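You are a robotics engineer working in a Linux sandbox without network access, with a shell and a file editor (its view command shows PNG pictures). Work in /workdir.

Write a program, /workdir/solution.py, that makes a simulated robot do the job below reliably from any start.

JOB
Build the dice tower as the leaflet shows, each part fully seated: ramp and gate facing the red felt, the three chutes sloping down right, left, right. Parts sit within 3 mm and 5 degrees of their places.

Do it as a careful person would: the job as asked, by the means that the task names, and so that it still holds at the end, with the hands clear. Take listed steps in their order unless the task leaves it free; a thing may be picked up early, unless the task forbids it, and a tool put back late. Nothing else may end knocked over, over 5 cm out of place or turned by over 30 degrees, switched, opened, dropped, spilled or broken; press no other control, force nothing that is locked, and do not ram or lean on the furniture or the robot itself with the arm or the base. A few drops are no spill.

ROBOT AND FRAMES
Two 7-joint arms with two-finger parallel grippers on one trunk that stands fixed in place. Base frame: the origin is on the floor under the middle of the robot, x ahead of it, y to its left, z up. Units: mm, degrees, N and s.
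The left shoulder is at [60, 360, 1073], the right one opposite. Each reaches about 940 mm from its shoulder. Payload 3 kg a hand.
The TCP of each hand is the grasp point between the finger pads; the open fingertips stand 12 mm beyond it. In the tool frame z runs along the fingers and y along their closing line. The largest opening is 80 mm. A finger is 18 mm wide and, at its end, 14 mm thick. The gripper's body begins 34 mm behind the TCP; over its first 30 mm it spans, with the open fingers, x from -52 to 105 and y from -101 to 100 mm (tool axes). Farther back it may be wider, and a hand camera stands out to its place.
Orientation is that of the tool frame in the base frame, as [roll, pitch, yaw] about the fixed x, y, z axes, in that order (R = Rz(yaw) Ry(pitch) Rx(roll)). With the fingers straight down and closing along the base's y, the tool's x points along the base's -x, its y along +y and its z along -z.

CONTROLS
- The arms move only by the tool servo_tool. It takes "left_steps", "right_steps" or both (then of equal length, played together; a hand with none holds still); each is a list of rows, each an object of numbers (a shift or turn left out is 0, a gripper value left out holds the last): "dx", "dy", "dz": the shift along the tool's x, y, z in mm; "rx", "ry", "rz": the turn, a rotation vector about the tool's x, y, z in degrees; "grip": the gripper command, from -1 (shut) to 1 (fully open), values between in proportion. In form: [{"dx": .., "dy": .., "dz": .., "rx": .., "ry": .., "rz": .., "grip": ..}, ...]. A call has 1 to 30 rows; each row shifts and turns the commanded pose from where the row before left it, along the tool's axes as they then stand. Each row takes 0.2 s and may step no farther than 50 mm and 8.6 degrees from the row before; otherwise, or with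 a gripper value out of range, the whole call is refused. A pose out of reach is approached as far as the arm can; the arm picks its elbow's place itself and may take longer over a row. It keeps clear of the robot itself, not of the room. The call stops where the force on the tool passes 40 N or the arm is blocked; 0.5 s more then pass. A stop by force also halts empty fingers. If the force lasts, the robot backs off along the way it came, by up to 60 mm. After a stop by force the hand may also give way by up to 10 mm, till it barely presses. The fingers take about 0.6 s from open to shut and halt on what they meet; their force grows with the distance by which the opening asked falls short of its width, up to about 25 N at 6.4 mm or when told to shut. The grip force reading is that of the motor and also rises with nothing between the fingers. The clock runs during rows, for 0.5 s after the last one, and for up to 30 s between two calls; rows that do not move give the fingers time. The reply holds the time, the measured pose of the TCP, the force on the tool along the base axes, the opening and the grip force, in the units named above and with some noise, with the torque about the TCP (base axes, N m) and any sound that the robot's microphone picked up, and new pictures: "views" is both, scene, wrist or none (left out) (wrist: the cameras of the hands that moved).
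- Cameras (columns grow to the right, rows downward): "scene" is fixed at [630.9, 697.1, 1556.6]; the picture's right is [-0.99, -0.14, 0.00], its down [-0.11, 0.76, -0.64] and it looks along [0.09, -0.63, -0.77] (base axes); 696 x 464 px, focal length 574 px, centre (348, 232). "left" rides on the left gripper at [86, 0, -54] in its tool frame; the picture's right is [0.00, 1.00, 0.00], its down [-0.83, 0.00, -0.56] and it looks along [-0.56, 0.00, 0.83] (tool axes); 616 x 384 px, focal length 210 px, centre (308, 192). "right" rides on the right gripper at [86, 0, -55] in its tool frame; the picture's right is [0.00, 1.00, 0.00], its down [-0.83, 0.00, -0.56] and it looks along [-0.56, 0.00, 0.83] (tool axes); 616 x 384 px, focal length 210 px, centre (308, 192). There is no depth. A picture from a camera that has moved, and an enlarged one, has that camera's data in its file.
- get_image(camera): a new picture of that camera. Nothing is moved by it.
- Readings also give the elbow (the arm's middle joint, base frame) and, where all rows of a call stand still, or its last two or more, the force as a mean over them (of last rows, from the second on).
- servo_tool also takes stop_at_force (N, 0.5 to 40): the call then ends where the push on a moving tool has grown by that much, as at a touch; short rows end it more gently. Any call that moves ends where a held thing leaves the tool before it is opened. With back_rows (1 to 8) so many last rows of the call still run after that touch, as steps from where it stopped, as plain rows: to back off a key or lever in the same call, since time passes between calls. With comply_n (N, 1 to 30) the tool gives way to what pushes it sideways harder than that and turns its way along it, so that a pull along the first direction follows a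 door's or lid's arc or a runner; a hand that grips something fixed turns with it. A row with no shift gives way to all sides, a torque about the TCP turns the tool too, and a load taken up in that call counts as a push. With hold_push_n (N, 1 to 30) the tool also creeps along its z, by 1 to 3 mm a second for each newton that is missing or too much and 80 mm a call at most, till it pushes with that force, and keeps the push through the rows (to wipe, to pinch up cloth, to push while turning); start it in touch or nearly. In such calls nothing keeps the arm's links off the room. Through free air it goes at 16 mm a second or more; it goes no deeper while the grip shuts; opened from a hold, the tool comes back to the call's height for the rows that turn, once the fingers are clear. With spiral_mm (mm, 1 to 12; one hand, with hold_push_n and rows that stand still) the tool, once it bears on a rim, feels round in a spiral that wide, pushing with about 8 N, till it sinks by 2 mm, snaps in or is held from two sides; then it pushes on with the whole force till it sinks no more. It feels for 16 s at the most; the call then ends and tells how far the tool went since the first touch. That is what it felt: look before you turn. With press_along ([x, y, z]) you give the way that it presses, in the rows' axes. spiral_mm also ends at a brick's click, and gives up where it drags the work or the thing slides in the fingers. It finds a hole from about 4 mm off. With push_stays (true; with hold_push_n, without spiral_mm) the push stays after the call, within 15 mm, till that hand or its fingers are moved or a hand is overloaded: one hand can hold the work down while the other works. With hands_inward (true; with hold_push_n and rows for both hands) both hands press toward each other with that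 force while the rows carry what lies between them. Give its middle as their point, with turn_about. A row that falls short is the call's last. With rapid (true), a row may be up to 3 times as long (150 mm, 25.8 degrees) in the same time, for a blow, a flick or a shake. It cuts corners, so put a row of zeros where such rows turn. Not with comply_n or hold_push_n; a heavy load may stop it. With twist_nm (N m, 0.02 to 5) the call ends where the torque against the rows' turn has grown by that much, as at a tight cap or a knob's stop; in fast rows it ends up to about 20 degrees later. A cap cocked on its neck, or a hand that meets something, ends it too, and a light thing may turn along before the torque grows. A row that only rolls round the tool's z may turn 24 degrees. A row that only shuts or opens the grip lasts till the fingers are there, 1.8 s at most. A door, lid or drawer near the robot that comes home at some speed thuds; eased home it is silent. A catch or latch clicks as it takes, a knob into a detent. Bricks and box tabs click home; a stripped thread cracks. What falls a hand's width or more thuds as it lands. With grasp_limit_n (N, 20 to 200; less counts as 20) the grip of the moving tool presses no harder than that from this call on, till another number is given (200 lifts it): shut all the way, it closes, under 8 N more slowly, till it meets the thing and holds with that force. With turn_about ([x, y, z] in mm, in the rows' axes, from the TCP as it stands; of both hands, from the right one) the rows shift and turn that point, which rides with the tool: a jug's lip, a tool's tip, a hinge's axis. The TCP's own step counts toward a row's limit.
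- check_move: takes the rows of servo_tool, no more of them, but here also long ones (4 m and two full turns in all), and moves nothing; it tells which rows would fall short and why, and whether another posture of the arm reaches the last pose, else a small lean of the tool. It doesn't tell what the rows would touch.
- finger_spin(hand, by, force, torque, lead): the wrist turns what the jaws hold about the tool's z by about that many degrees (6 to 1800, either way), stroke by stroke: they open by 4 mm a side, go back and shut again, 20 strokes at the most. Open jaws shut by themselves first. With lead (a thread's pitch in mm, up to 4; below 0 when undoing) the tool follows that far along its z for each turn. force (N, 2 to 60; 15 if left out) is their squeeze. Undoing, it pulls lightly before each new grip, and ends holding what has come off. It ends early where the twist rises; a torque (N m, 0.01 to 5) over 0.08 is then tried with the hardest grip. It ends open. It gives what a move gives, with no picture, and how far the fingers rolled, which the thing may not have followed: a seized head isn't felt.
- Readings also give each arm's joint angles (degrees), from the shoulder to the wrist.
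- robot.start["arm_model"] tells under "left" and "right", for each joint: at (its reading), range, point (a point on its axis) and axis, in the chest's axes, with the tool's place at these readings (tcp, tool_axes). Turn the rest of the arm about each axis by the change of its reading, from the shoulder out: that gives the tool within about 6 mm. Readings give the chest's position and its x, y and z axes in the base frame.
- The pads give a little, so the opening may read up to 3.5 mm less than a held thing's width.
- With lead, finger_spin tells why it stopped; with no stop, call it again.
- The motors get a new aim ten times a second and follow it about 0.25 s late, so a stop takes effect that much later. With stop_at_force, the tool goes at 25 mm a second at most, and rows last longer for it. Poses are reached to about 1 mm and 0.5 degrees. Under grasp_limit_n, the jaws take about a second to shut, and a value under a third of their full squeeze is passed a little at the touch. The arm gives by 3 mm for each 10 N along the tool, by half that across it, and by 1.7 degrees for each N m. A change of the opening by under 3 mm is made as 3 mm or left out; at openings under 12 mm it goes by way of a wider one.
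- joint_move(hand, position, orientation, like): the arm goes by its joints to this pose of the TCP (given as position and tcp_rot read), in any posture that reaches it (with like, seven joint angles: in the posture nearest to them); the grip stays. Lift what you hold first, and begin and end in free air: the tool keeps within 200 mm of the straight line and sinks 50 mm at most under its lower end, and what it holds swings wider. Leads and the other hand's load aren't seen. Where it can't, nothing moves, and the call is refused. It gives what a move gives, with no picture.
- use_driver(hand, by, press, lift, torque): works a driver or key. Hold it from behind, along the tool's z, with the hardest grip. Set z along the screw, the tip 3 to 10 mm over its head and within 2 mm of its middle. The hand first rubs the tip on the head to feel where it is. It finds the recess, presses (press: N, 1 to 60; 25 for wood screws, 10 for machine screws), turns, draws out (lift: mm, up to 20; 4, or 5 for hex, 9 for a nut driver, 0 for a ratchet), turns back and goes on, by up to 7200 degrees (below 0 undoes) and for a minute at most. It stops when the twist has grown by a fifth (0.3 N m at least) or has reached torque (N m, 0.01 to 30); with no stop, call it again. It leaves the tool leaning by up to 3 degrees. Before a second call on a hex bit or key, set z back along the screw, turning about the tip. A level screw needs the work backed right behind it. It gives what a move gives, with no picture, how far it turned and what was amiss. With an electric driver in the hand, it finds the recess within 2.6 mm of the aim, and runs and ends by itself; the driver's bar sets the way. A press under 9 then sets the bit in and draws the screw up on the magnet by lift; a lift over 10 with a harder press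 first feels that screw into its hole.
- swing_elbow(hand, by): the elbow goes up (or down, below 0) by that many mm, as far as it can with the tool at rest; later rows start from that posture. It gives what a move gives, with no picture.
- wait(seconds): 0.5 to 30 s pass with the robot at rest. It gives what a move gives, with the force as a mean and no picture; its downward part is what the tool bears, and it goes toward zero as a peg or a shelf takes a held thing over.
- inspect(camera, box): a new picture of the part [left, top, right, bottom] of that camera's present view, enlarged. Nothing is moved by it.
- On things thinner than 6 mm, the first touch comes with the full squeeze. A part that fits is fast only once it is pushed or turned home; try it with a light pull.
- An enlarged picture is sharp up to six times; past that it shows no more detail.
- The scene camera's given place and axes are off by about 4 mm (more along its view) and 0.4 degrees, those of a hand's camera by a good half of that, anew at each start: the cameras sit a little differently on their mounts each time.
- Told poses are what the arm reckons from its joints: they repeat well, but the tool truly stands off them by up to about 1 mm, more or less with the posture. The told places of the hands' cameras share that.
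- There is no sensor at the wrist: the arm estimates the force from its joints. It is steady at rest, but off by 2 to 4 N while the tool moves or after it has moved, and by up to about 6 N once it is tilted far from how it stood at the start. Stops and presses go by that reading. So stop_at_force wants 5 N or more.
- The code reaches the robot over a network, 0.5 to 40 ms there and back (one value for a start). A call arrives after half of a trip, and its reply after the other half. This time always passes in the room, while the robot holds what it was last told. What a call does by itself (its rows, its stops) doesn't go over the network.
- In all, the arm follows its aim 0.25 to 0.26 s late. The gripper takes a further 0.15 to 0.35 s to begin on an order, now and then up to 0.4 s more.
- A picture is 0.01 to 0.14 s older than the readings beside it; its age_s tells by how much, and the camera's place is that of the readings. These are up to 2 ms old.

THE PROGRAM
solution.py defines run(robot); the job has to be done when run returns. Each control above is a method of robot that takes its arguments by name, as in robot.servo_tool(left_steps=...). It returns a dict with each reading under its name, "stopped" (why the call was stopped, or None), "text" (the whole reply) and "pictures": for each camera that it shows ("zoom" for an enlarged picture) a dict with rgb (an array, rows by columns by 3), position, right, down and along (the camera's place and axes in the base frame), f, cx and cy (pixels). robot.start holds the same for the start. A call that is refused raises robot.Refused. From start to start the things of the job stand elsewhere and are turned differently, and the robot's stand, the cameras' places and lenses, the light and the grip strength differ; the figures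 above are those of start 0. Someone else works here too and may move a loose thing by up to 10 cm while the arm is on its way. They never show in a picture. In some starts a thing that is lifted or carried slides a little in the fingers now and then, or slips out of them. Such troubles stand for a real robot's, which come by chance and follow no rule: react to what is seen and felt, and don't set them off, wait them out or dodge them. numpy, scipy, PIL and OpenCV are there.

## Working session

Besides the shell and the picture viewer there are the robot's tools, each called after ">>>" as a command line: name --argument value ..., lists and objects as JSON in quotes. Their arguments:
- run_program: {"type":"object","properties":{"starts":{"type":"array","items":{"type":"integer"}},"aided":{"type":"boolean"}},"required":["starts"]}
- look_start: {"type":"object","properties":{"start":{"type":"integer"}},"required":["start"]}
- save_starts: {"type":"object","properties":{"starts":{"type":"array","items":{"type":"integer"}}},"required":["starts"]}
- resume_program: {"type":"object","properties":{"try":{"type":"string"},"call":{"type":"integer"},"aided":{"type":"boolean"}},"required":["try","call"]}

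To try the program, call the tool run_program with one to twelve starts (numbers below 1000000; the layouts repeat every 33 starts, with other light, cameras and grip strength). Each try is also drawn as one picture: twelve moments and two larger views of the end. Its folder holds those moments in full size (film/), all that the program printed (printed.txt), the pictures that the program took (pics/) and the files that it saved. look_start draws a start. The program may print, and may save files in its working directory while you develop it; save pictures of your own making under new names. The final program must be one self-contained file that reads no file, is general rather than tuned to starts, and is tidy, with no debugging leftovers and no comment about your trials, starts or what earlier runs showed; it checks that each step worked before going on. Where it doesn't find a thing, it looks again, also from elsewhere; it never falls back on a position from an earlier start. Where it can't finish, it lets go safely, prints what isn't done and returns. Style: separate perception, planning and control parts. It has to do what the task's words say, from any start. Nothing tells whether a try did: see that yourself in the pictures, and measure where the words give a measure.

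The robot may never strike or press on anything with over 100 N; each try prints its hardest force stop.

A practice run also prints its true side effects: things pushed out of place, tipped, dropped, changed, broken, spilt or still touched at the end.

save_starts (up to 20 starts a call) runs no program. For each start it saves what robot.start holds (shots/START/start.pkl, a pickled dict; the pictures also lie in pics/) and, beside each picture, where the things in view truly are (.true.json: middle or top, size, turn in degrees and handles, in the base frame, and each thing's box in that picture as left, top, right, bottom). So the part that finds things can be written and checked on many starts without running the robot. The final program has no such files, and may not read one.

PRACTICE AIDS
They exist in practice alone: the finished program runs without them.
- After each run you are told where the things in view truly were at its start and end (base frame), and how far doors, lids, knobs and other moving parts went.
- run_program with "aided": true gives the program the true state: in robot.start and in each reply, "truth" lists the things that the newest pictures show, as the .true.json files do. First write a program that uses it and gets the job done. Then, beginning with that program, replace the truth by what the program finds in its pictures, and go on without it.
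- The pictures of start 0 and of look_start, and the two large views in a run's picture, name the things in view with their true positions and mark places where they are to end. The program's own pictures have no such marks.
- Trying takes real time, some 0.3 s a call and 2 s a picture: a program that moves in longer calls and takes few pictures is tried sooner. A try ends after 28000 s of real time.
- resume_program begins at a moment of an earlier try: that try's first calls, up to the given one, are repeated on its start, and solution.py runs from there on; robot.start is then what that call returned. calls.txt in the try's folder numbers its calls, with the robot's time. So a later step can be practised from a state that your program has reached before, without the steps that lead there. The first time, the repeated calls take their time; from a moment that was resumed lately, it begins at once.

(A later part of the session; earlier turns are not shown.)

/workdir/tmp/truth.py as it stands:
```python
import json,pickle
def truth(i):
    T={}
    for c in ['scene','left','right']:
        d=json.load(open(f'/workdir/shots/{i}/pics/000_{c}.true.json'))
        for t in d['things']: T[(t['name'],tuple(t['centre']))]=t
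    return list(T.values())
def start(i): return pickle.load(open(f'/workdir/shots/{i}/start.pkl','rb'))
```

```bash
cd /workdir; cat > tmp/mont.py <<'E'
import pickle,numpy as np,cv2
from truth import *
ims=[]
for i,c in [(23,'left'),(25,'left'),(31,'left'),(31,'scene'),(29,'left'),(3,'left')]:
    s=start(i)
    im=s['pictures'][c]['rgb'].copy()
    if c!='scene': im=im[80:320,20:380]
    im=cv2.resize(im,(900,600),interpolation=cv2.INTER_CUBIC)
    cv2.putText(im,str(i),(5,25),0,1,(255,0,0),2)
    ims.append(im)
M=np.vstack([np.hstack(ims[j*2:j*2+2]) for j in range(3)])
cv2.imwrite(f'/workdir/tmp/m.png',M[...,::-1])
for i in (23,25,31):
    for t in truth(i): print(i,t)
E
cd tmp; python3 mont.py
```

```text
23 {'name': 'dice tower base', 'centre': [726.0, 66.0, 760.0], 'size': [74.0, 165.0, 22.0], 'yaw': -89.0, 'tilt': 0, 'foot_top_z': [749.0, 771.0], 'box': [409, 173, 474, 235]}
23 {'name': 'dice ramp', 'centre': [614.0, 225.0, 765.0], 'size': [45.0, 45.0, 32.0], 'yaw': 176.0, 'tilt': 0, 'foot_top_z': [749.0, 781.0], 'box': [519, 148, 559, 178]}
23 {'name': 'gatehouse', 'centre': [719.0, -105.0, 777.0], 'size': [56.0, 56.0, 57.0], 'yaw': -98.0, 'tilt': 0, 'foot_top_z': [749.0, 806.0], 'box': [341, 192, 380, 232]}
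23 {'name': 'dice chute', 'centre': [726.0, 176.0, 761.0], 'size': [56.0, 56.0, 24.0], 'yaw': -94.0, 'tilt': 0, 'foot_top_z': [749.0, 773.0], 'box': [466, 195, 511, 223]}
23 {'name': 'tower storey', 'centre': [723.0, 253.0, 767.0], 'size': [56.0, 56.0, 36.0], 'yaw': -173.0, 'tilt': 0, 'foot_top_z': [749.0, 785.0], 'box': [502, 194, 554, 226]}
23 {'name': 'dice chute', 'centre': [704.0, -204.0, 761.0], 'size': [56.0, 56.0, 24.0], 'yaw': 3.0, 'tilt': 0, 'foot_top_z': [749.0, 773.0], 'box': [297, 186, 325, 214]}
23 {'name': 'tower storey', 'centre': [825.0, 306.0, 767.0], 'size': [56.0, 56.0, 36.0], 'yaw': 39.0, 'tilt': 0, 'foot_top_z': [749.0, 785.0], 'box': [503, 227, 544, 259]}
23 {'name': 'dice chute', 'centre': [618.0, -78.0, 761.0], 'size': [56.0, 56.0, 24.0], 'yaw': 27.0, 'tilt': 0, 'foot_top_z': [749.0, 773.0], 'box': [360, 143, 400, 183]}
23 {'name': 'tower crown', 'centre': [822.0, -160.0, 762.0], 'size': [56.0, 56.0, 26.0], 'yaw': 101.0, 'tilt': 0, 'foot_top_z': [749.0, 775.0], 'box': [316, 227, 343, 255]}
23 {'name': 'dice fence', 'centre': [544.0, 100.0, 749.0], 'size': [58.0, 8.0, 29.0], 'yaw': 55.0, 'tilt': 98, 'foot_top_z': [740.0, 758.0], 'box': [472, 104, 510, 139]}
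25 {'name': 'dice tower base', 'centre': [762.0, 80.0, 760.0], 'size': [74.0, 165.0, 22.0], 'yaw': -90.0, 'tilt': 0, 'foot_top_z': [749.0, 771.0], 'box': [395, 117, 475, 203]}
25 {'name': 'dice ramp', 'centre': [594.0, 262.0, 763.0], 'size': [45.0, 45.0, 32.0], 'yaw': 75.0, 'tilt': 15, 'foot_top_z': [740.0, 785.0], 'box': [574, 23, 616, 77]}
25 {'name': 'gatehouse', 'centre': [835.0, -182.0, 777.0], 'size': [56.0, 56.0, 57.0], 'yaw': 70.0, 'tilt': 0, 'foot_top_z': [749.0, 806.0], 'box': [260, 182, 300, 229]}
25 {'name': 'dice chute', 'centre': [752.0, 201.0, 761.0], 'size': [56.0, 56.0, 24.0], 'yaw': 80.0, 'tilt': 0, 'foot_top_z': [749.0, 773.0], 'box': [473, 141, 532, 180]}
25 {'name': 'tower storey', 'centre': [772.0, 290.0, 767.0], 'size': [56.0, 56.0, 36.0], 'yaw': 6.0, 'tilt': 0, 'foot_top_z': [749.0, 785.0], 'box': [518, 153, 586, 193]}
25 {'name': 'dice chute', 'centre': [733.0, -120.0, 761.0], 'size': [56.0, 56.0, 24.0], 'yaw': -177.0, 'tilt': 0, 'foot_top_z': [749.0, 773.0], 'box': [295, 132, 331, 169]}
25 {'name': 'tower storey', 'centre': [887.0, 318.0, 767.0], 'size': [56.0, 56.0, 36.0], 'yaw': -36.0, 'tilt': 0, 'foot_top_z': [749.0, 785.0], 'box': [500, 203, 555, 241]}
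25 {'name': 'dice chute', 'centre': [607.0, -56.0, 761.0], 'size': [56.0, 56.0, 24.0], 'yaw': -24.0, 'tilt': 0, 'foot_top_z': [749.0, 773.0], 'box': [334, 26, 396, 93]}
25 {'name': 'tower crown', 'centre': [765.0, -35.0, 762.0], 'size': [56.0, 56.0, 26.0], 'yaw': -85.0, 'tilt': 0, 'foot_top_z': [749.0, 775.0], 'box': [345, 150, 383, 188]}
25 {'name': 'dice fence', 'centre': [577.0, 66.0, 748.0], 'size': [58.0, 8.0, 29.0], 'yaw': -126.0, 'tilt': 99, 'foot_top_z': [738.0, 757.0], 'box': [435, 5, 485, 60]}
25 {'name': 'dice tower work board', 'centre': [765.0, 80.0, 744.0], 'size': [550.0, 320.0, 9.0], 'yaw': -90.0, 'tilt': 0, 'foot_top_z': [740.0, 749.0], 'box': [260, 59, 616, 230]}
31 {'name': 'dice tower base', 'centre': [609.0, 58.0, 760.0], 'size': [74.0, 165.0, 22.0], 'yaw': 96.0, 'tilt': 0, 'foot_top_z': [749.0, 771.0], 'box': [421, 69, 506, 189]}
31 {'name': 'dice ramp', 'centre': [561.0, 163.0, 765.0], 'size': [45.0, 45.0, 32.0], 'yaw': -21.0, 'tilt': 0, 'foot_top_z': [749.0, 781.0], 'box': [520, 76, 601, 128]}
31 {'name': 'gatehouse', 'centre': [827.0, -51.0, 777.0], 'size': [56.0, 56.0, 57.0], 'yaw': -93.0, 'tilt': 0, 'foot_top_z': [749.0, 806.0], 'box': [347, 225, 387, 267]}
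31 {'name': 'dice chute', 'centre': [721.0, 228.0, 761.0], 'size': [56.0, 56.0, 24.0], 'yaw': -52.0, 'tilt': 0, 'foot_top_z': [749.0, 773.0], 'box': [504, 176, 555, 218]}
31 {'name': 'tower storey', 'centre': [816.0, 174.0, 767.0], 'size': [56.0, 56.0, 36.0], 'yaw': -80.0, 'tilt': 0, 'foot_top_z': [749.0, 785.0], 'box': [455, 221, 502, 255]}
31 {'name': 'dice chute', 'centre': [789.0, -203.0, 761.0], 'size': [56.0, 56.0, 24.0], 'yaw': -160.0, 'tilt': 0, 'foot_top_z': [749.0, 773.0], 'box': [269, 208, 308, 242]}
31 {'name': 'tower storey', 'centre': [842.0, 317.0, 767.0], 'size': [56.0, 56.0, 36.0], 'yaw': -5.0, 'tilt': 0, 'foot_top_z': [749.0, 785.0], 'box': [514, 231, 571, 263]}
31 {'name': 'dice chute', 'centre': [628.0, -38.0, 761.0], 'size': [56.0, 56.0, 24.0], 'yaw': 21.0, 'tilt': 0, 'foot_top_z': [749.0, 773.0], 'box': [368, 123, 414, 172]}
31 {'name': 'tower crown', 'centre': [729.0, -55.0, 762.0], 'size': [56.0, 56.0, 26.0], 'yaw': -82.0, 'tilt': 0, 'foot_top_z': [749.0, 775.0], 'box': [352, 184, 389, 220]}
31 {'name': 'dice fence', 'centre': [739.0, 112.0, 763.0], 'size': [58.0, 8.0, 29.0], 'yaw': 101.0, 'tilt': 0, 'foot_top_z': [749.0, 778.0], 'box': [441, 199, 485, 217]}
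31 {'name': 'dice tower work board', 'centre': [724.0, 60.0, 744.0], 'size': [550.0, 320.0, 9.0], 'yaw': -87.0, 'tilt': 0, 'foot_top_z': [740.0, 749.0], 'box': [269, 94, 616, 256]}
```

View /workdir/tmp/m.png

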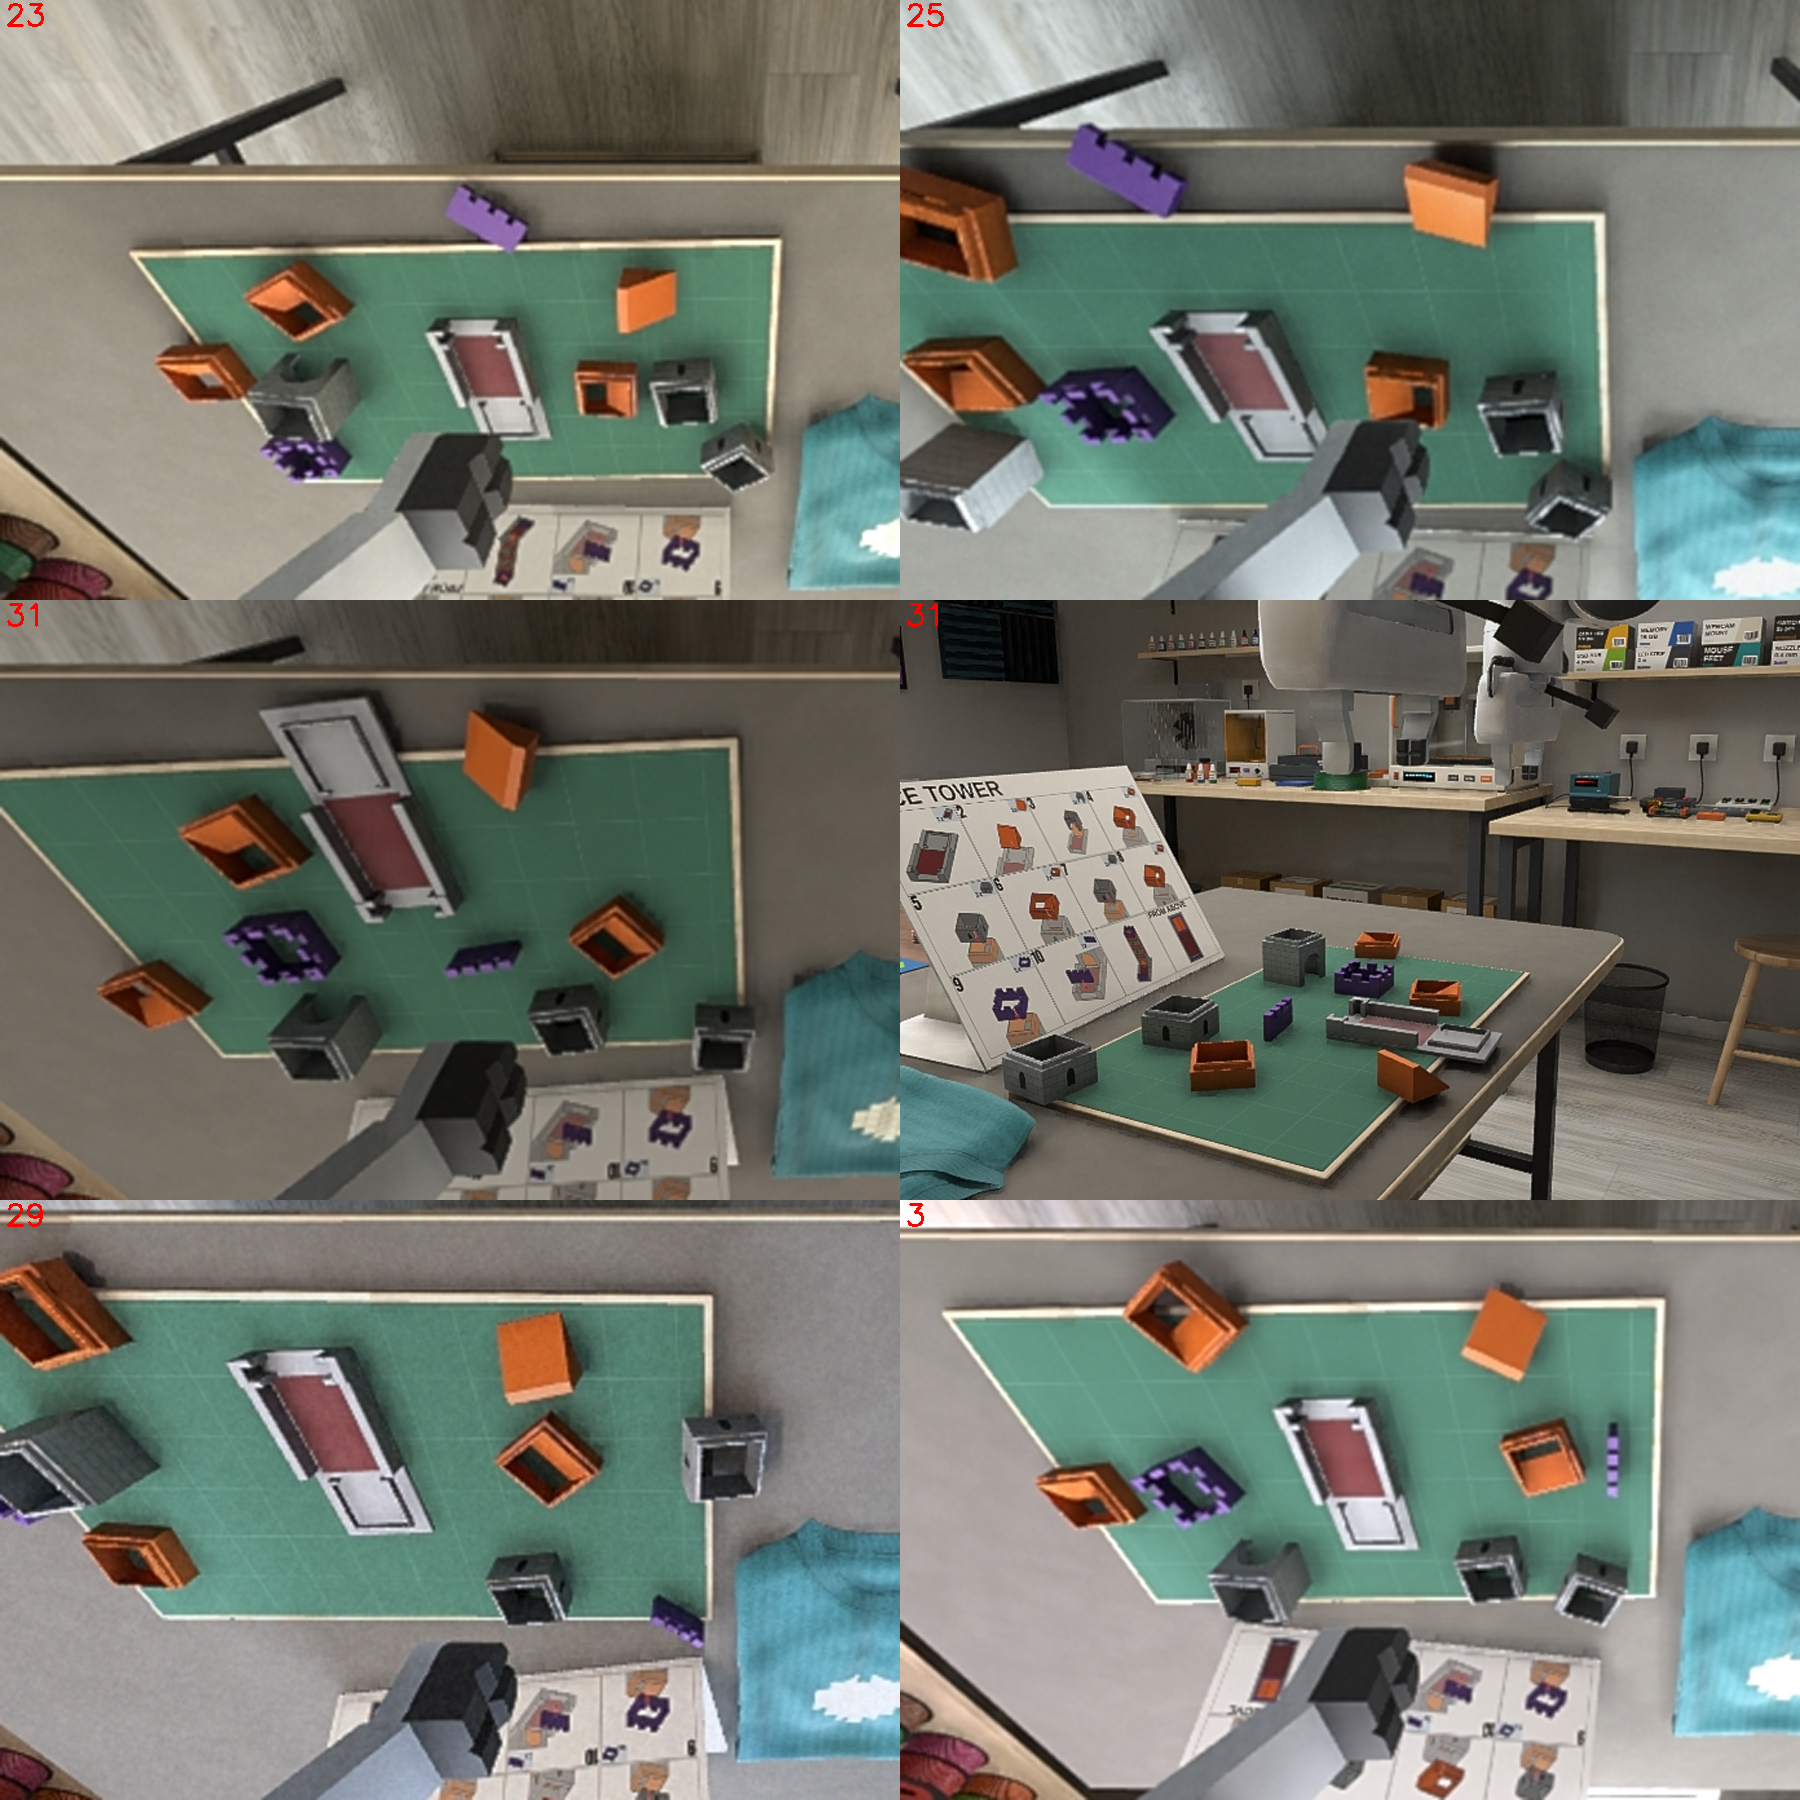

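```bash
cd /workdir; cat > solution.py <<'E'
import numpy as np, pickle, cv2
from scipy.spatial.transform import Rotation as Rot

def run(robot):
    print(robot.start.keys())
    print(robot.start['truth'])
    for name,box in [('a',[0,0,300,330])]:
        r=robot.inspect(camera='scene',box=[0,0,320,360])
        print(r['text']); print({k:(v if k!='rgb' else v.shape) for k,v in r['pictures']['zoom'].items()})
    for box in [[20,130,170,280],[90,60,240,210],[160,0,310,150],[90,220,240,370],[160,100,310,250]]:
        r=robot.inspect(camera='scene',box=box)
        print({k:(v if k!='rgb' else v.shape) for k,v in r['pictures']['zoom'].items()})
    r=robot.inspect(camera='left',box=[0,0,616,384])
    print({k:(v if k!='rgb' else v.shape) for k,v in r['pictures']['zoom'].items()})
    r=robot.inspect(camera='left',box=[100,100,300,300])
    print({k:(v if k!='rgb' else v.shape) for k,v in r['pictures']['zoom'].items()})
    print(r['truth'])
E
```

```text
(no output)
```

>>> run_program --starts '[3]' --aided true

```text
start 3: the program ran to its end; ended at 0 s after 8 calls; force stops 0; side effects: none; picture: runs/004_start3/film.png
truly, at the start (base frame, mm): dice tower base middle [715.0, 72.0, 760.0], turned -89.0 degrees; dice ramp middle [574.0, 225.0, 765.0], turned -117.0 degrees; gatehouse middle [818.0, -41.0, 777.0], turned -95.0 degrees; dice chute middle [686.0, 244.0, 761.0], turned -162.0 degrees; tower storey middle [813.0, 184.0, 767.0], turned -82.0 degrees; dice chute middle [728.0, -172.0, 761.0], turned 8.0 degrees; tower storey middle [841.0, 281.0, 767.0], turned -115.0 degrees; dice chute middle [565.0, -11.0, 761.0], turned -144.0 degrees; tower crown middle [716.0, -75.0, 762.0], turned 112.0 degrees; dice fence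 middle [684.0, 304.0, 763.0], turned 179.0 degrees; dice tower work board middle [717.0, 72.0, 744.0], turned -89.0 degrees
truly, at the end (base frame, mm): dice tower base middle [715.0, 72.0, 760.0], turned -89.0 degrees; dice ramp middle [574.0, 225.0, 765.0], turned -117.0 degrees; gatehouse middle [818.0, -41.0, 777.0], turned -95.0 degrees; dice chute middle [686.0, 244.0, 761.0], turned -162.0 degrees; tower storey middle [813.0, 184.0, 767.0], turned -82.0 degrees; dice chute middle [728.0, -172.0, 761.0], turned 8.0 degrees; tower storey middle [841.0, 281.0, 767.0], turned -115.0 degrees; dice chute middle [565.0, -11.0, 761.0], turned -144.0 degrees; tower crown middle [716.0, -75.0, 762.0], turned 112.0 degrees; dice fence middle [684.0, 304.0, 763.0], turned 179.0 degrees; dice tower work board middle [717.0, 72.0, 744.0], turned -89.0 degrees
0.    ]), 'down': array([-0.1885,  0.767 , -0.6133]), 'along': array([ 0.1464, -0.5956, -0.7898]), 'f': 1826.4, 'cx': 914.1, 'cy': 37.1, 'age_s': 0.064, 'rgb': (464, 696, 3)}
{'position': array([ 658. ,  599.7, 1517.6]), 'right': array([-0.9711, -0.2387,  0.    ]), 'down': array([-0.1885,  0.767 , -0.6133]), 'along': array([ 0.1464, -0.5956, -0.7898]), 'f': 1826.4, 'cx': 697.5, 'cy': 408.3, 'age_s': 0.114, 'rgb': (464, 696, 3)}
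{'position': array([ 444.8,  309. , 1147.8]), 'right': array([-0.0014,  1.    , -0.001 ]), 'down': array([0.8267, 0.0017, 0.5626]), 'along': array([ 0.5626, -0.    , -0.8267]), 'f': 210.0, 'cx': 308.0, 'cy': 192.0, 'age_s': 0.055, 'rgb': (384, 616, 3)}
{'position': array([ 444.8,  309. , 1147.8]), 'right': array([-0.0014,  1.    , -0.001 ]), 'down': array([0.8267, 0.0017, 0.5626]), 'along': array([ 0.5626, -0.    , -0.8267]), 'f': 403.1, 'cx': 515.4, 'cy': 176.6, 'age_s': 0.028, 'rgb': (384, 616, 3)}
[{'name': 'dice tower base', 'centre': [715.0, 72.0, 760.0], 'size': [74.0, 165.0, 22.0], 'yaw': -89.0, 'tilt': 0, 'foot_top_z': [749.0, 771.0]}, {'name': 'dice ramp', 'centre': [574.0, 225.0, 765.0], 'size': [45.0, 45.0, 32.0], 'yaw': -117.0, 'tilt': 0, 'foot_top_z': [749.0, 781.0]}, {'name': 'gatehouse', 'centre': [818.0, -41.0, 777.0], 'size': [56.0, 56.0, 57.0], 'yaw': -95.0, 'tilt': 0, 'foot_top_z': [749.0, 806.0]}, {'name': 'dice chute', 'centre': [686.0, 244.0, 761.0], 'size': [56.0, 56.0, 24.0], 'yaw': -162.0, 'tilt': 0, 'foot_top_z': [749.0, 773.0]}, {'name': 'tower storey', 'centre': [813.0, 184.0, 767.0], 'size': [56.0, 56.0, 36.0], 'yaw': -82.0, 'tilt': 0, 'foot_top_z': [749.0, 785.0]}, {'name': 'dice chute', 'centre': [728.0, -172.0, 761.0], 'size': [56.0, 56.0, 24.0], 'yaw': 8.0, 'tilt': 0, 'foot_top_z': [749.0, 773.0]}, {'name': 'tower storey', 'centre': [841.0, 281.0, 767.0], 'size': [56.0, 56.0, 36.0], 'yaw': -115.0, 'tilt': 0, 'foot_top_z': [749.0, 785.0]}, {'name': 'dice chute', 'centre': [565.0, -11.0, 761.0], 'size': [56.0, 56.0, 24.0], 'yaw': -144.0, 'tilt': 0, 'foot_top_z': [749.0, 773.0]}, {'name': 'tower crown', 'centre': [716.0, -75.0, 762.0], 'size': [56.0, 56.0, 26.0], 'yaw': 112.0, 'tilt': 0, 'foot_top_z': [749.0, 775.0]}, {'name': 'dice fence',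 'centre': [684.0, 304.0, 763.0], 'size': [58.0, 8.0, 29.0], 'yaw': 179.0, 'tilt': 0, 'foot_top_z': [749.0, 778.0]}, {'name': 'dice tower work board', 'centre': [717.0, 72.0, 744.0], 'size': [550.0, 320.0, 9.0], 'yaw': -89.0, 'tilt': 0, 'foot_top_z': [740.0, 749.0]}]
```

```bash
cd /workdir; ls -R runs/004_start3 | head -40; cat runs/004_start3/calls.txt; cd runs/004_start3/pics; python3 -c "
import cv2,glob,numpy as np
f=sorted(glob.glob('*zoom*.png'))
ims=[cv2.imread(x) for x in f[:6]]
cv2.imwrite('/workdir/tmp/m.png',np.vstack([np.hstack(ims[0:3]),np.hstack(ims[3:6])]))"
```

```text
runs/004_start3:
calls.txt
film
film.png
pics
printed.txt
solution.py

runs/004_start3/film:
00_0s.png
01_0s.png
02_0s.png
03_0s.png
04_0s.png
05_0s.png
06_0s.png
07_0s.png
08_0s.png
09_0s.png
10_0s.png
11_0s.png

runs/004_start3/pics:
000_left.json
000_left.png
000_right.json
000_right.png
000_scene.json
000_scene.png
001_zoom.json
001_zoom.png
002_zoom.json
002_zoom.png
003_zoom.json
003_zoom.png
004_zoom.json
004_zoom.png
005_zoom.json
005_zoom.png
006_zoom.json
1 0.1 s inspect
2 0.1 s inspect
3 0.1 s inspect
4 0.2 s inspect
5 0.2 s inspect
6 0.3 s inspect
7 0.3 s inspect
8 0.4 s inspect
```

View /workdir/tmp/m.png

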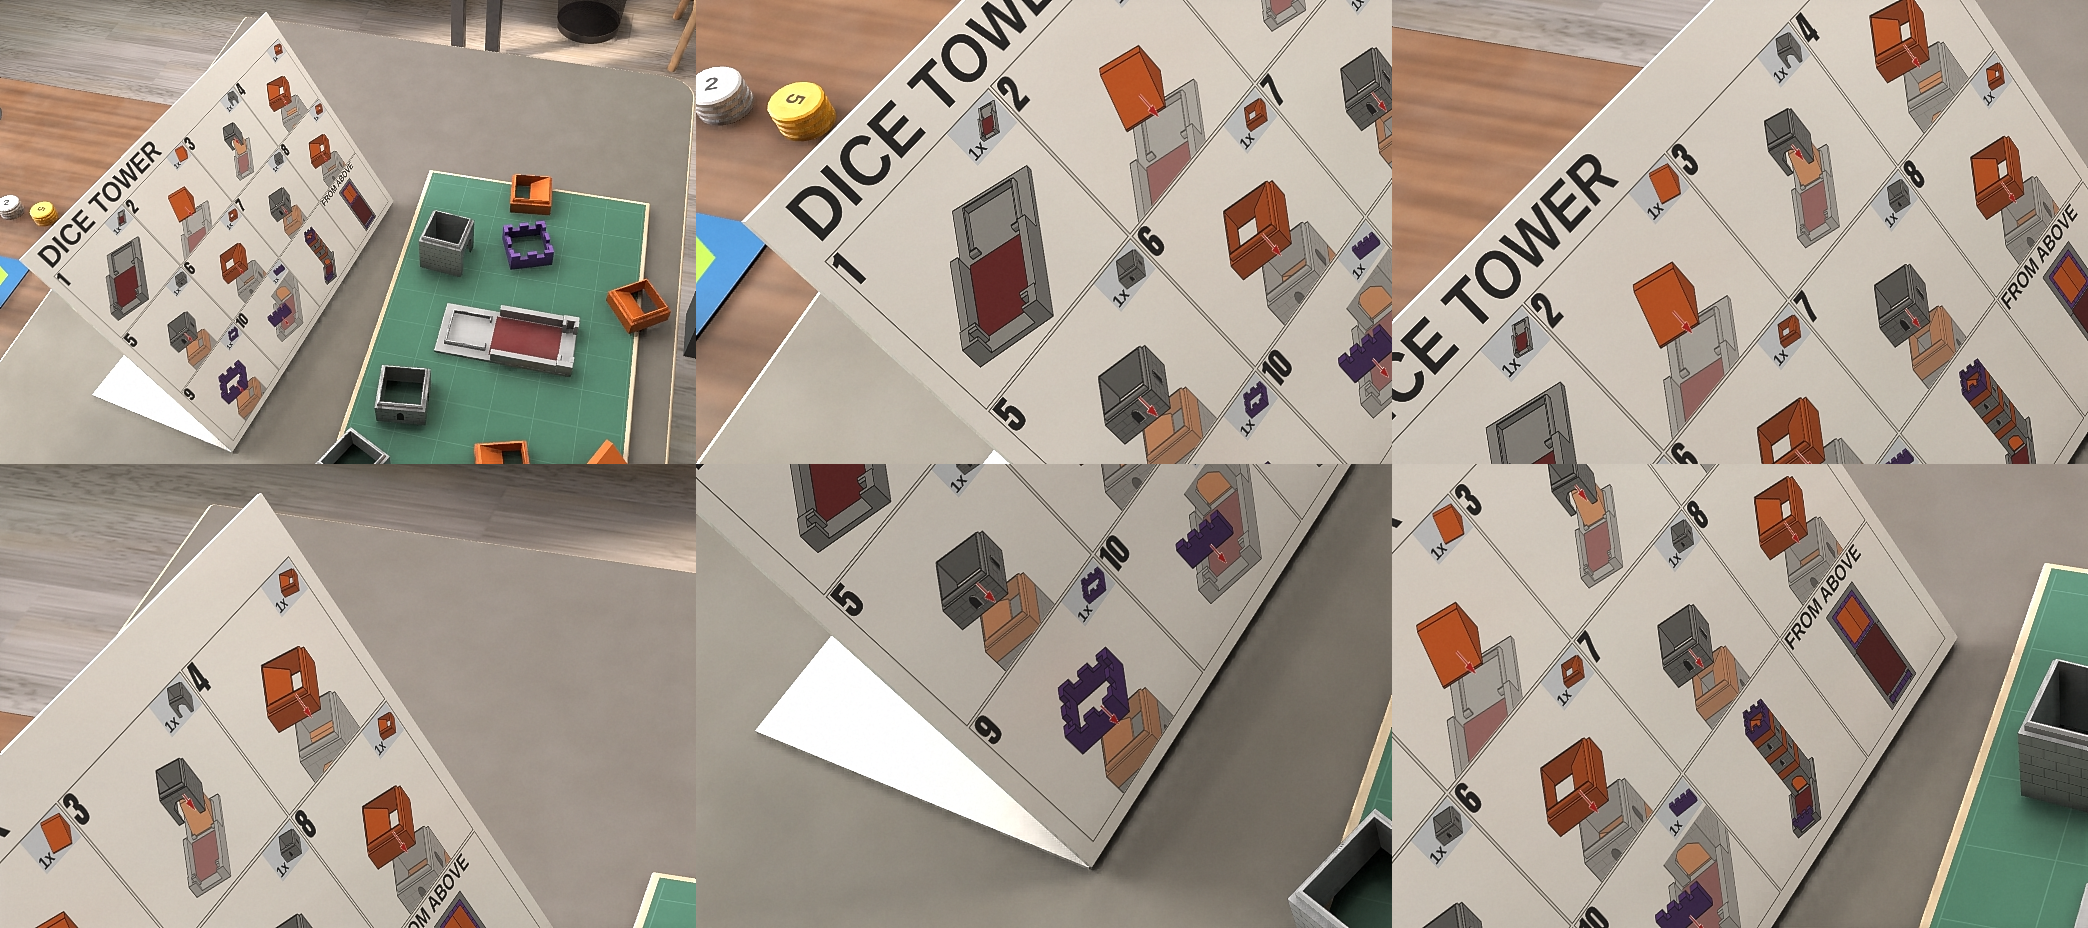

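```bash
cd /workdir; cat > tmp/lib0.py <<'E'
import numpy as np, pickle, cv2, json
from scipy.spatial.transform import Rotation as Rot
R0=np.diag([-1.,1,-1])
def Rz(a): return Rot.from_euler('z',a,degrees=True).as_matrix()
def Ry(a): return Rot.from_euler('y',a,degrees=True).as_matrix()
def Rx(a): return Rot.from_euler('x',a,degrees=True).as_matrix()
class Arm:
    def __init__(s,robot,hand):
        s.robot=robot;s.hand=hand;s.last=robot.start
    @property
    def p(s): return np.array(s.last[s.hand+'_position'],float)
    @property
    def R(s): return Rot.from_euler('xyz',s.last[s.hand+'_tcp_rot'],degrees=True).as_matrix()
    def rows(s,p,R,step=45,turn=8):
        p0,R_0=s.p,s.R
        rv=Rot.from_matrix(R_0.T@R).as_rotvec(degrees=True)
        n=int(max(1,np.ceil(np.linalg.norm(p-p0)/step),np.ceil(np.linalg.norm(rv)/turn)))
        out=[];Rc=R_0
        for i in range(n):
            d=Rc.T@(p-p0)/n
            out.append(dict(dx=d[0],dy=d[1],dz=d[2],rx=rv[0]/n,ry=rv[1]/n,rz=rv[2]/n))
            Rc=Rc@Rot.from_rotvec(rv/n,degrees=True).as_matrix()
        return [{k:float(v) for k,v in r.items()} for r in out]
    def servo(s,rows,**kw):
        for i in range(0,len(rows),30):
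            s.last=s.robot.servo_tool(**{s.hand+'_steps':rows[i:i+30]},**kw)
            if s.last['stopped']: print('stopped',s.last['stopped']); break
        return s.last
    def go(s,p,R,step=45,**kw):
        p=np.array(p,float)
        s.servo(s.rows(p,R,step),**kw)
        e=s.p-p
        if np.linalg.norm(e)>1.5: print('miss',e.round(1))
        return s.last
    def cam(s):
        R=s.R
        return dict(position=s.p+R@np.array([86,0,-54.5]),right=R@np.array([0,1.,0]),down=R@np.array([-.8266,0,-.5628]),along=R@np.array([-.5628,0,.8266]),f=210,cx=308,cy=192)
    def zoom(s,pt,half):
        c=s.cam(); d=np.array(pt)-c['position']; z=d@c['along']
        u=c['cx']+c['f']*(d@c['right'])/z; v=c['cy']+c['f']*(d@c['down'])/z
        h=half*c['f']/z; w=h*616/384
        box=[int(max(0,u-w)),int(max(0,v-h)),int(min(616,u+w)),int(min(384,v+h))]
        return s.robot.inspect(camera=s.hand,box=box)['pictures']['zoom']
    def view(s,pt,dist,yaw,pitch=0,off=0):
        """camera looks at pt from dist; tool pitched by pitch; off: target above the optical axis (deg)"""
        R=Rz(yaw)@Ry(pitch)@R0
        a=np.radians(34.25-off)
        along=R@np.array([-np.sin(a),0,np.cos(a)])
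        p=np.array(pt)-along*dist-R@np.array([86,0,-54.5])
        return s.go(p,R)
E
cat tmp/lib0.py > solution.py; cat >> solution.py <<'E'
def run(robot):
    T=robot.start['truth']
    L=Arm(robot,'left');Rr=Arm(robot,'right')
    Rr.go([450,-400,1080],R0)
    L.go([720,72,1050],R0)
    L.go([760,72,1020],Ry(-30)@R0)
    r=robot.get_image(camera='left')
    for y in (190,72,-50):
        for z,x in ((930,1090),(800,1020)):
            L.zoom([x,y,z],85)
    for name,idx in (('dice tower base',0),('dice ramp',0),('gatehouse',0),('dice chute',0),('tower storey',0),('tower crown',0),('dice fence',0)):
        t=[t for t in T if t['name']==name][idx]
        c=np.array(t['centre'])
        print(name)
        for yaw,pitch,off in ((0,0,34),(0,0,0),(-80,0,0),(70,0,-5)):
            L.view(c,230 if off<30 else 200,yaw,pitch,off)
            L.zoom(c,45 if 'base' not in name else 90)
            print(L.last['left_joint angles'],L.p)
E
```

```text
(no output)
```

>>> run_program --starts '[3]' --aided true

```text
start 3: the program ran to its end; ended at 76 s after 66 calls; force stops 0; side effects: none; picture: runs/005_start3/film.png
truly, at the start (base frame, mm): dice tower base middle [715.0, 72.0, 760.0], turned -89.0 degrees; dice ramp middle [574.0, 225.0, 765.0], turned -117.0 degrees; gatehouse middle [818.0, -41.0, 777.0], turned -95.0 degrees; dice chute middle [686.0, 244.0, 761.0], turned -162.0 degrees; tower storey middle [813.0, 184.0, 767.0], turned -82.0 degrees; dice chute middle [728.0, -172.0, 761.0], turned 8.0 degrees; tower storey middle [841.0, 281.0, 767.0], turned -115.0 degrees; dice chute middle [565.0, -11.0, 761.0], turned -144.0 degrees; tower crown middle [716.0, -75.0, 762.0], turned 112.0 degrees; dice fence middle [684.0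, 304.0, 763.0], turned 179.0 degrees; dice tower work board middle [717.0, 72.0, 744.0], turned -89.0 degrees
truly, at the end (base frame, mm): dice tower base middle [715.0, 72.0, 760.0], turned -89.0 degrees; dice ramp middle [574.0, 225.0, 765.0], turned -117.0 degrees; gatehouse middle [818.0, -41.0, 777.0], turned -95.0 degrees; dice chute middle [686.0, 244.0, 761.0], turned -162.0 degrees; tower storey middle [813.0, 184.0, 767.0], turned -82.0 degrees; dice chute middle [728.0, -172.0, 761.0], turned 8.0 degrees; tower storey middle [841.0, 281.0, 767.0], turned -115.0 degrees; dice chute middle [565.0, -11.0, 761.0], turned -144.0 degrees; tower crown middle [716.0, -75.0, 762.0], turned 112.0 degrees; dice fence middle [684.0, 304.0, 763.0], turned 179.0 degrees; dice tower work board middle [717.0, 72.0, 744.0], turned -89.0 degrees; teal t-shirt middle [952.0, 520.0, 751.0], its own corners (two of the hem, then the upper outer ends) [[795.0, 474.0, 749.0], [795.0, 566.0, 750.0], [897.0, 620.0, 750.0], [897.0, 419.0, 750.0]], the middle of its top edge [769.0, 520.0, 742.0], 28% lying open; dice tower leaflet middle [1044.0, 65.0, 873.0], turned -99.0 degrees
miss [ 0.7  1.3 -0.3]
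dice tower base
[16.2, 61.1, 10.4, 47.6, -9.2, 71.8, 24.3] [800.9  72.7 905.8]
[15.1, 34.1, 11.8, 97.1, -9.0, 49.6, 31.0] [671.1  71.5 895.5]
[0.6, 39.2, 24.4, 91.9, -19.5, 53.3, -48.6] [707.2 114.4 895.4]
[29.2, 42.8, -1.1, 83.0, 1.4, 54.0, 98.0] [696.   15.9 883.7]
dice ramp
[5.2, 22.7, 7.9, 112.8, -4.8, 44.6, 15.6] [659.8 225.6 911.6]
[6.0, 6.3, 10.0, 139.7, -1.5, 33.8, 17.5] [529.8 223.9 900.4]
[-3.8, 10.2, 13.9, 134.1, -4.4, 36.4, -66.8] [566.8 267.9 900.4]
[20.3, 13.2, 0.8, 131.6, -0.1, 35.3, 91.3] [553.4 169.3 889. ]
gatehouse
miss [-110.8   66.2  -10.3]
[21.9, 70.7, 8.7, 28.8, -8.0, 81.0, 48.1] [792.3  25.2 912.2]
miss [ 9.3 45.8 -0.8]
[23.8, 72.3, 8.9, 25.9, -8.5, 81.8, 42.3] [783.9   4.8 911.8]
miss [-25.7   3.8  -1. ]
[24.9, 71.1, 4.1, 28.0, -3.9, 80.7, 33.8] [784.8   5.6 911.6]
miss [-13.5 100.   11.2]
[25.1, 71.3, 4.0, 27.7, -3.8, 80.7, 35.5] [784.1   3.1 911.8]
dice chute
[9.5, 40.5, -0.3, 83.2, 0.3, 56.4, 8.8] [771.1 244.  907.5]
[11.3, 21.3, -0.1, 117.6, -0.4, 41.0, 11.5] [642.9 244.1 895.5]
[-4.4, 25.9, 11.9, 110.7, -7.5, 44.2, -68.1] [678.9 286.8 896.6]
[26.2, 27.7, -11.0, 109.6, 7.9, 43.3, 80.9] [664.9 187.8 885.5]
tower storey
miss [-51.6   0.2  -7. ]
[13.0, 70.0, -1.2, 30.8, 1.0, 79.2, 27.2] [846.5 184.2 905.5]
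miss [-1.   0.5  1.2]
[12.9, 42.6, 1.3, 80.3, -0.8, 57.0, 14.4] [768.6 184.5 903.8]
[0.8, 50.1, 14.2, 68.7, -12.3, 62.7, -64.3] [806.3 226.3 901.8]
[23.7, 53.1, -9.9, 64.4, 9.1, 63.2, 83.7] [793.2 128.7 890.9]
tower crown
miss [ -4.8 104.8  -8.7]
[25.1, 73.4, -3.7, 25.7, 3.6, 81.0, 59.3] [796.3  29.8 898.8]
[32.6, 47.8, 4.2, 72.2, -3.8, 60.0, 37.5] [672.5 -76.2 897.9]
[20.0, 50.9, 17.0, 68.7, -15.0, 62.7, -42.2] [709.3 -31.3 897.5]
[39.9, 67.2, -5.7, 39.0, 5.7, 74.0, 106.2] [ 695.  -131.5  885.9]
dice fence
[3.5, 38.5, 1.2, 86.6, -0.5, 54.8, 4.4] [769.1 304.  908.6]
[4.4, 19.4, 1.2, 120.0, -0.9, 40.7, 6.6] [640.4 303.6 898.8]
[-10.5, 24.9, 12.4, 111.9, -7.8, 44.2, -73.7] [677.2 346.3 898.4]
[20.0, 25.0, -10.0, 113.6, 6.8, 41.4, 76.3] [663.3 248.5 887.5]
```

```bash
cd /workdir; cat > tmp/sheet.py <<'E'
import cv2,glob,numpy as np,sys
# usage: sheet.py rundir pattern first last cols [scale]
d,pat,a,b,cols=sys.argv[1],sys.argv[2],int(sys.argv[3]),int(sys.argv[4]),int(sys.argv[5])
sc=float(sys.argv[6]) if len(sys.argv)>6 else 1
d=glob.glob(f'/workdir/runs/{d}*')[0]
f=sorted(glob.glob(f'{d}/pics/*{pat}*.png'))[a:b]
ims=[]
for x in f:
    im=cv2.imread(x); im=cv2.resize(im,(int(616*sc),int(384*sc)),interpolation=cv2.INTER_AREA if sc<1 else cv2.INTER_CUBIC)
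    cv2.putText(im,x.split('/')[-1][:-4],(3,14),0,.5,(0,255,255),1); ims.append(im)
while len(ims)%cols: ims.append(ims[0]*0)
cv2.imwrite('/workdir/tmp/m.png',np.vstack([np.hstack(ims[i:i+cols]) for i in range(0,len(ims),cols)]))
E
python3 tmp/sheet.py 005 zoom 0 6 2 1.5; python3 -c "
import cv2
im=cv2.imread('tmp/m.png');cv2.imwrite('tmp/m.png',im[::-1,::-1])"
```

```text
(no output)
```

View /workdir/tmp/m.png

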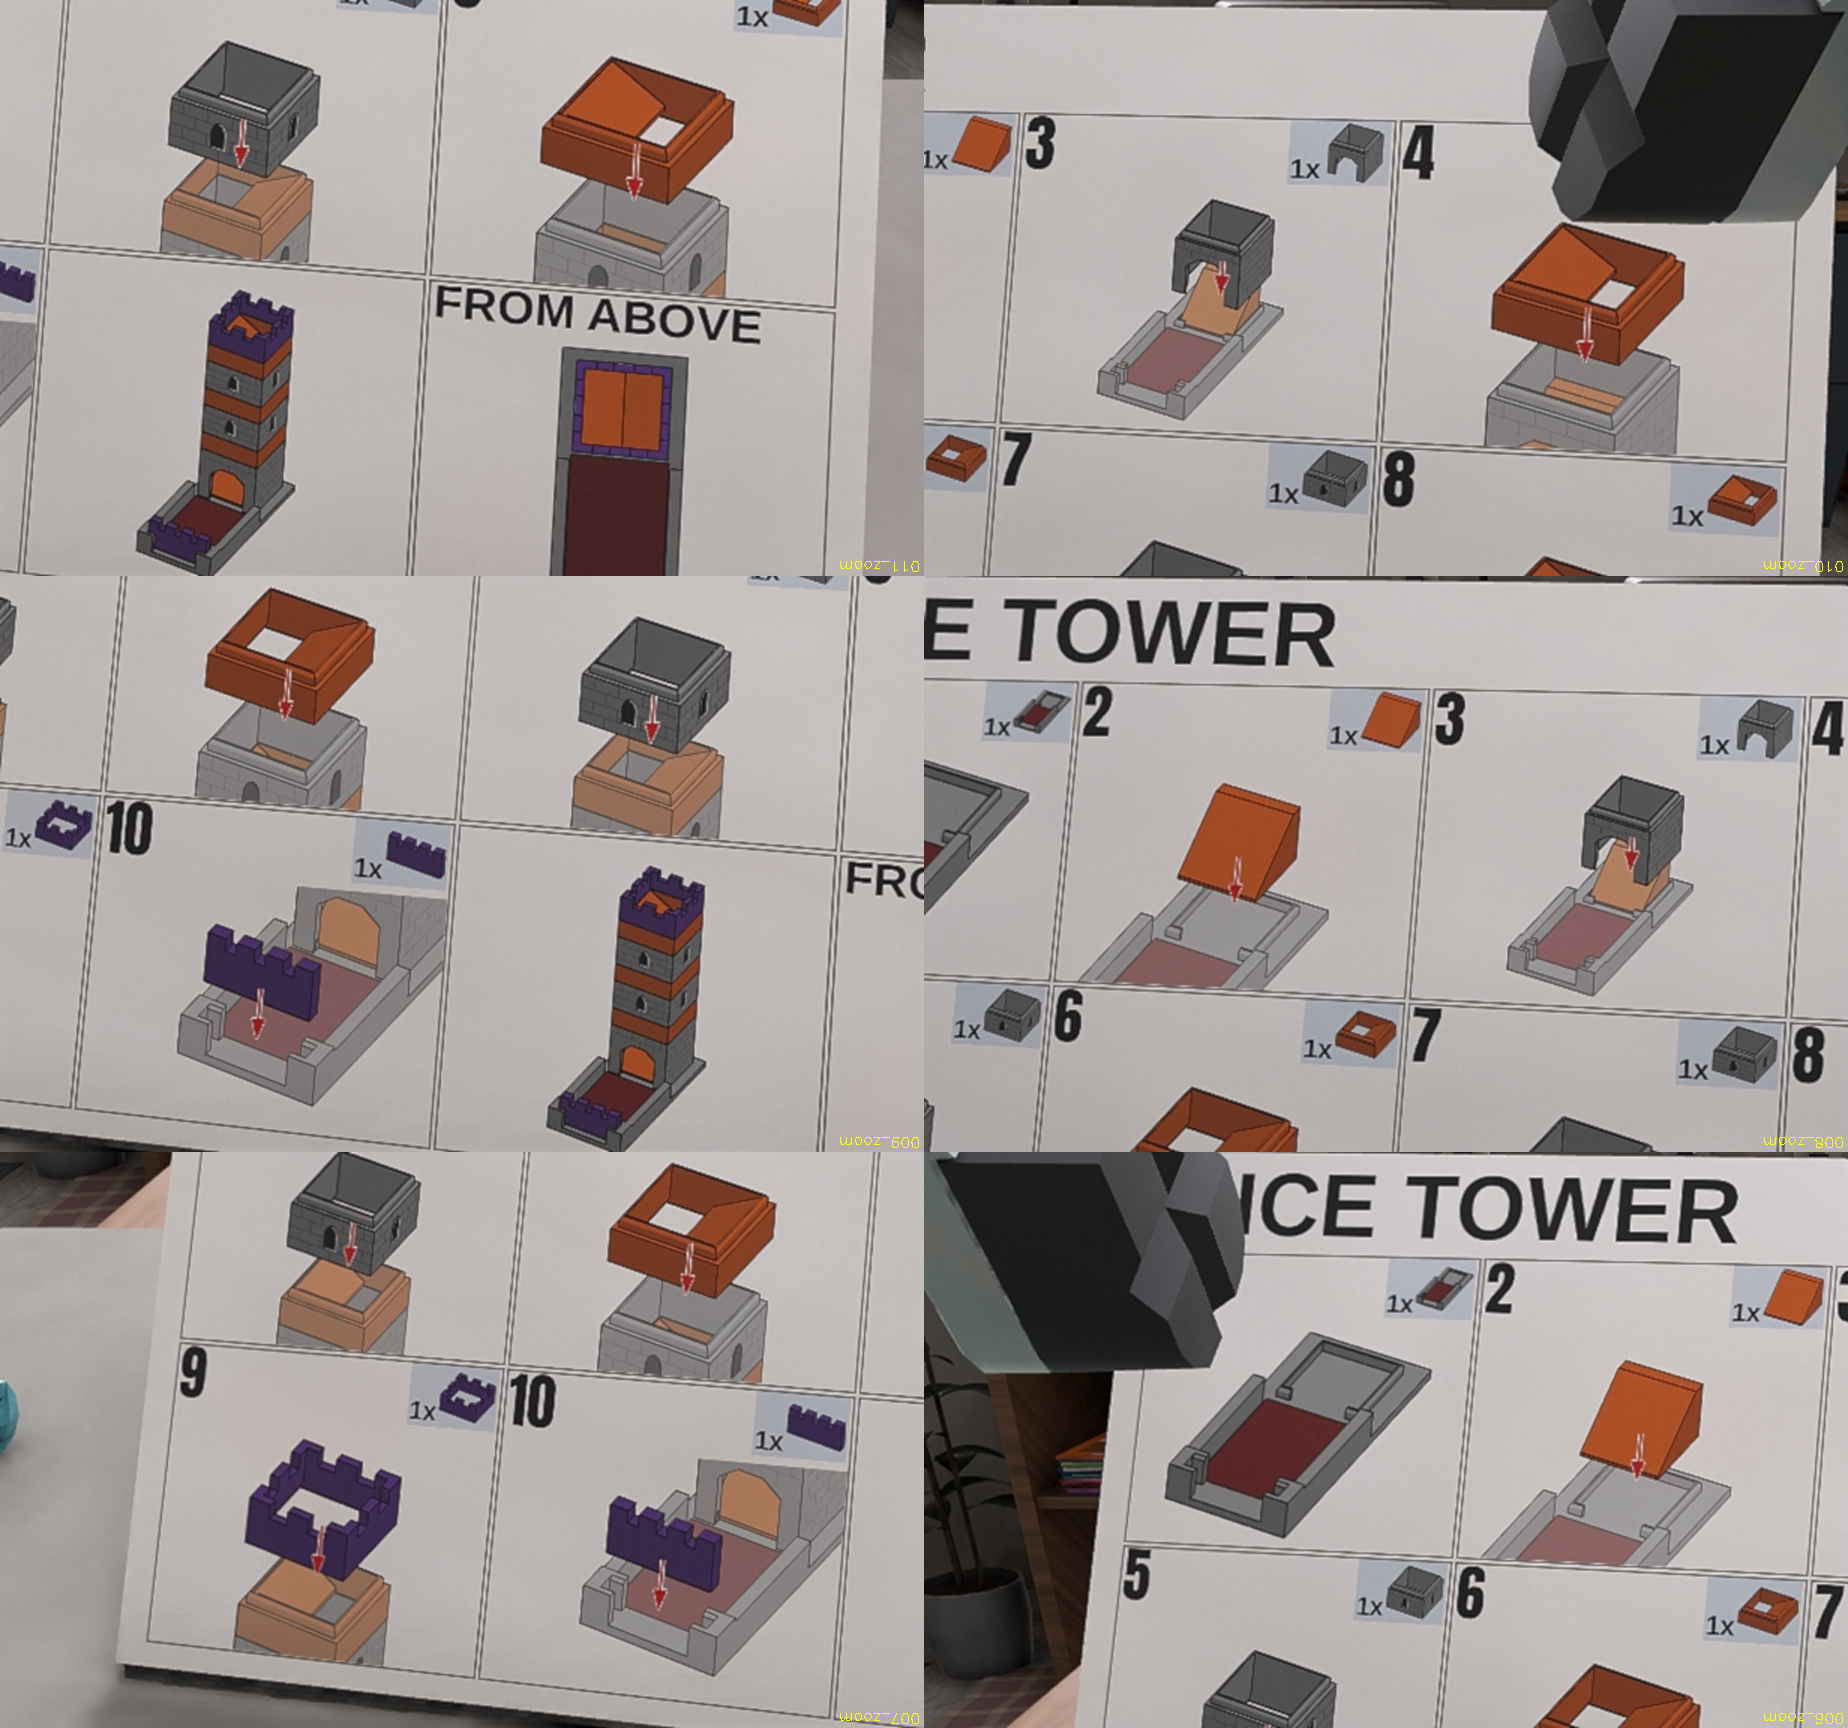

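```bash
cd /workdir; python3 tmp/sheet.py 005 zoom 6 14 2 1.3; cp tmp/m.png tmp/m1.png;  python3 tmp/sheet.py 005 zoom 18 34 4 0.85
```

```text
(no output)
```

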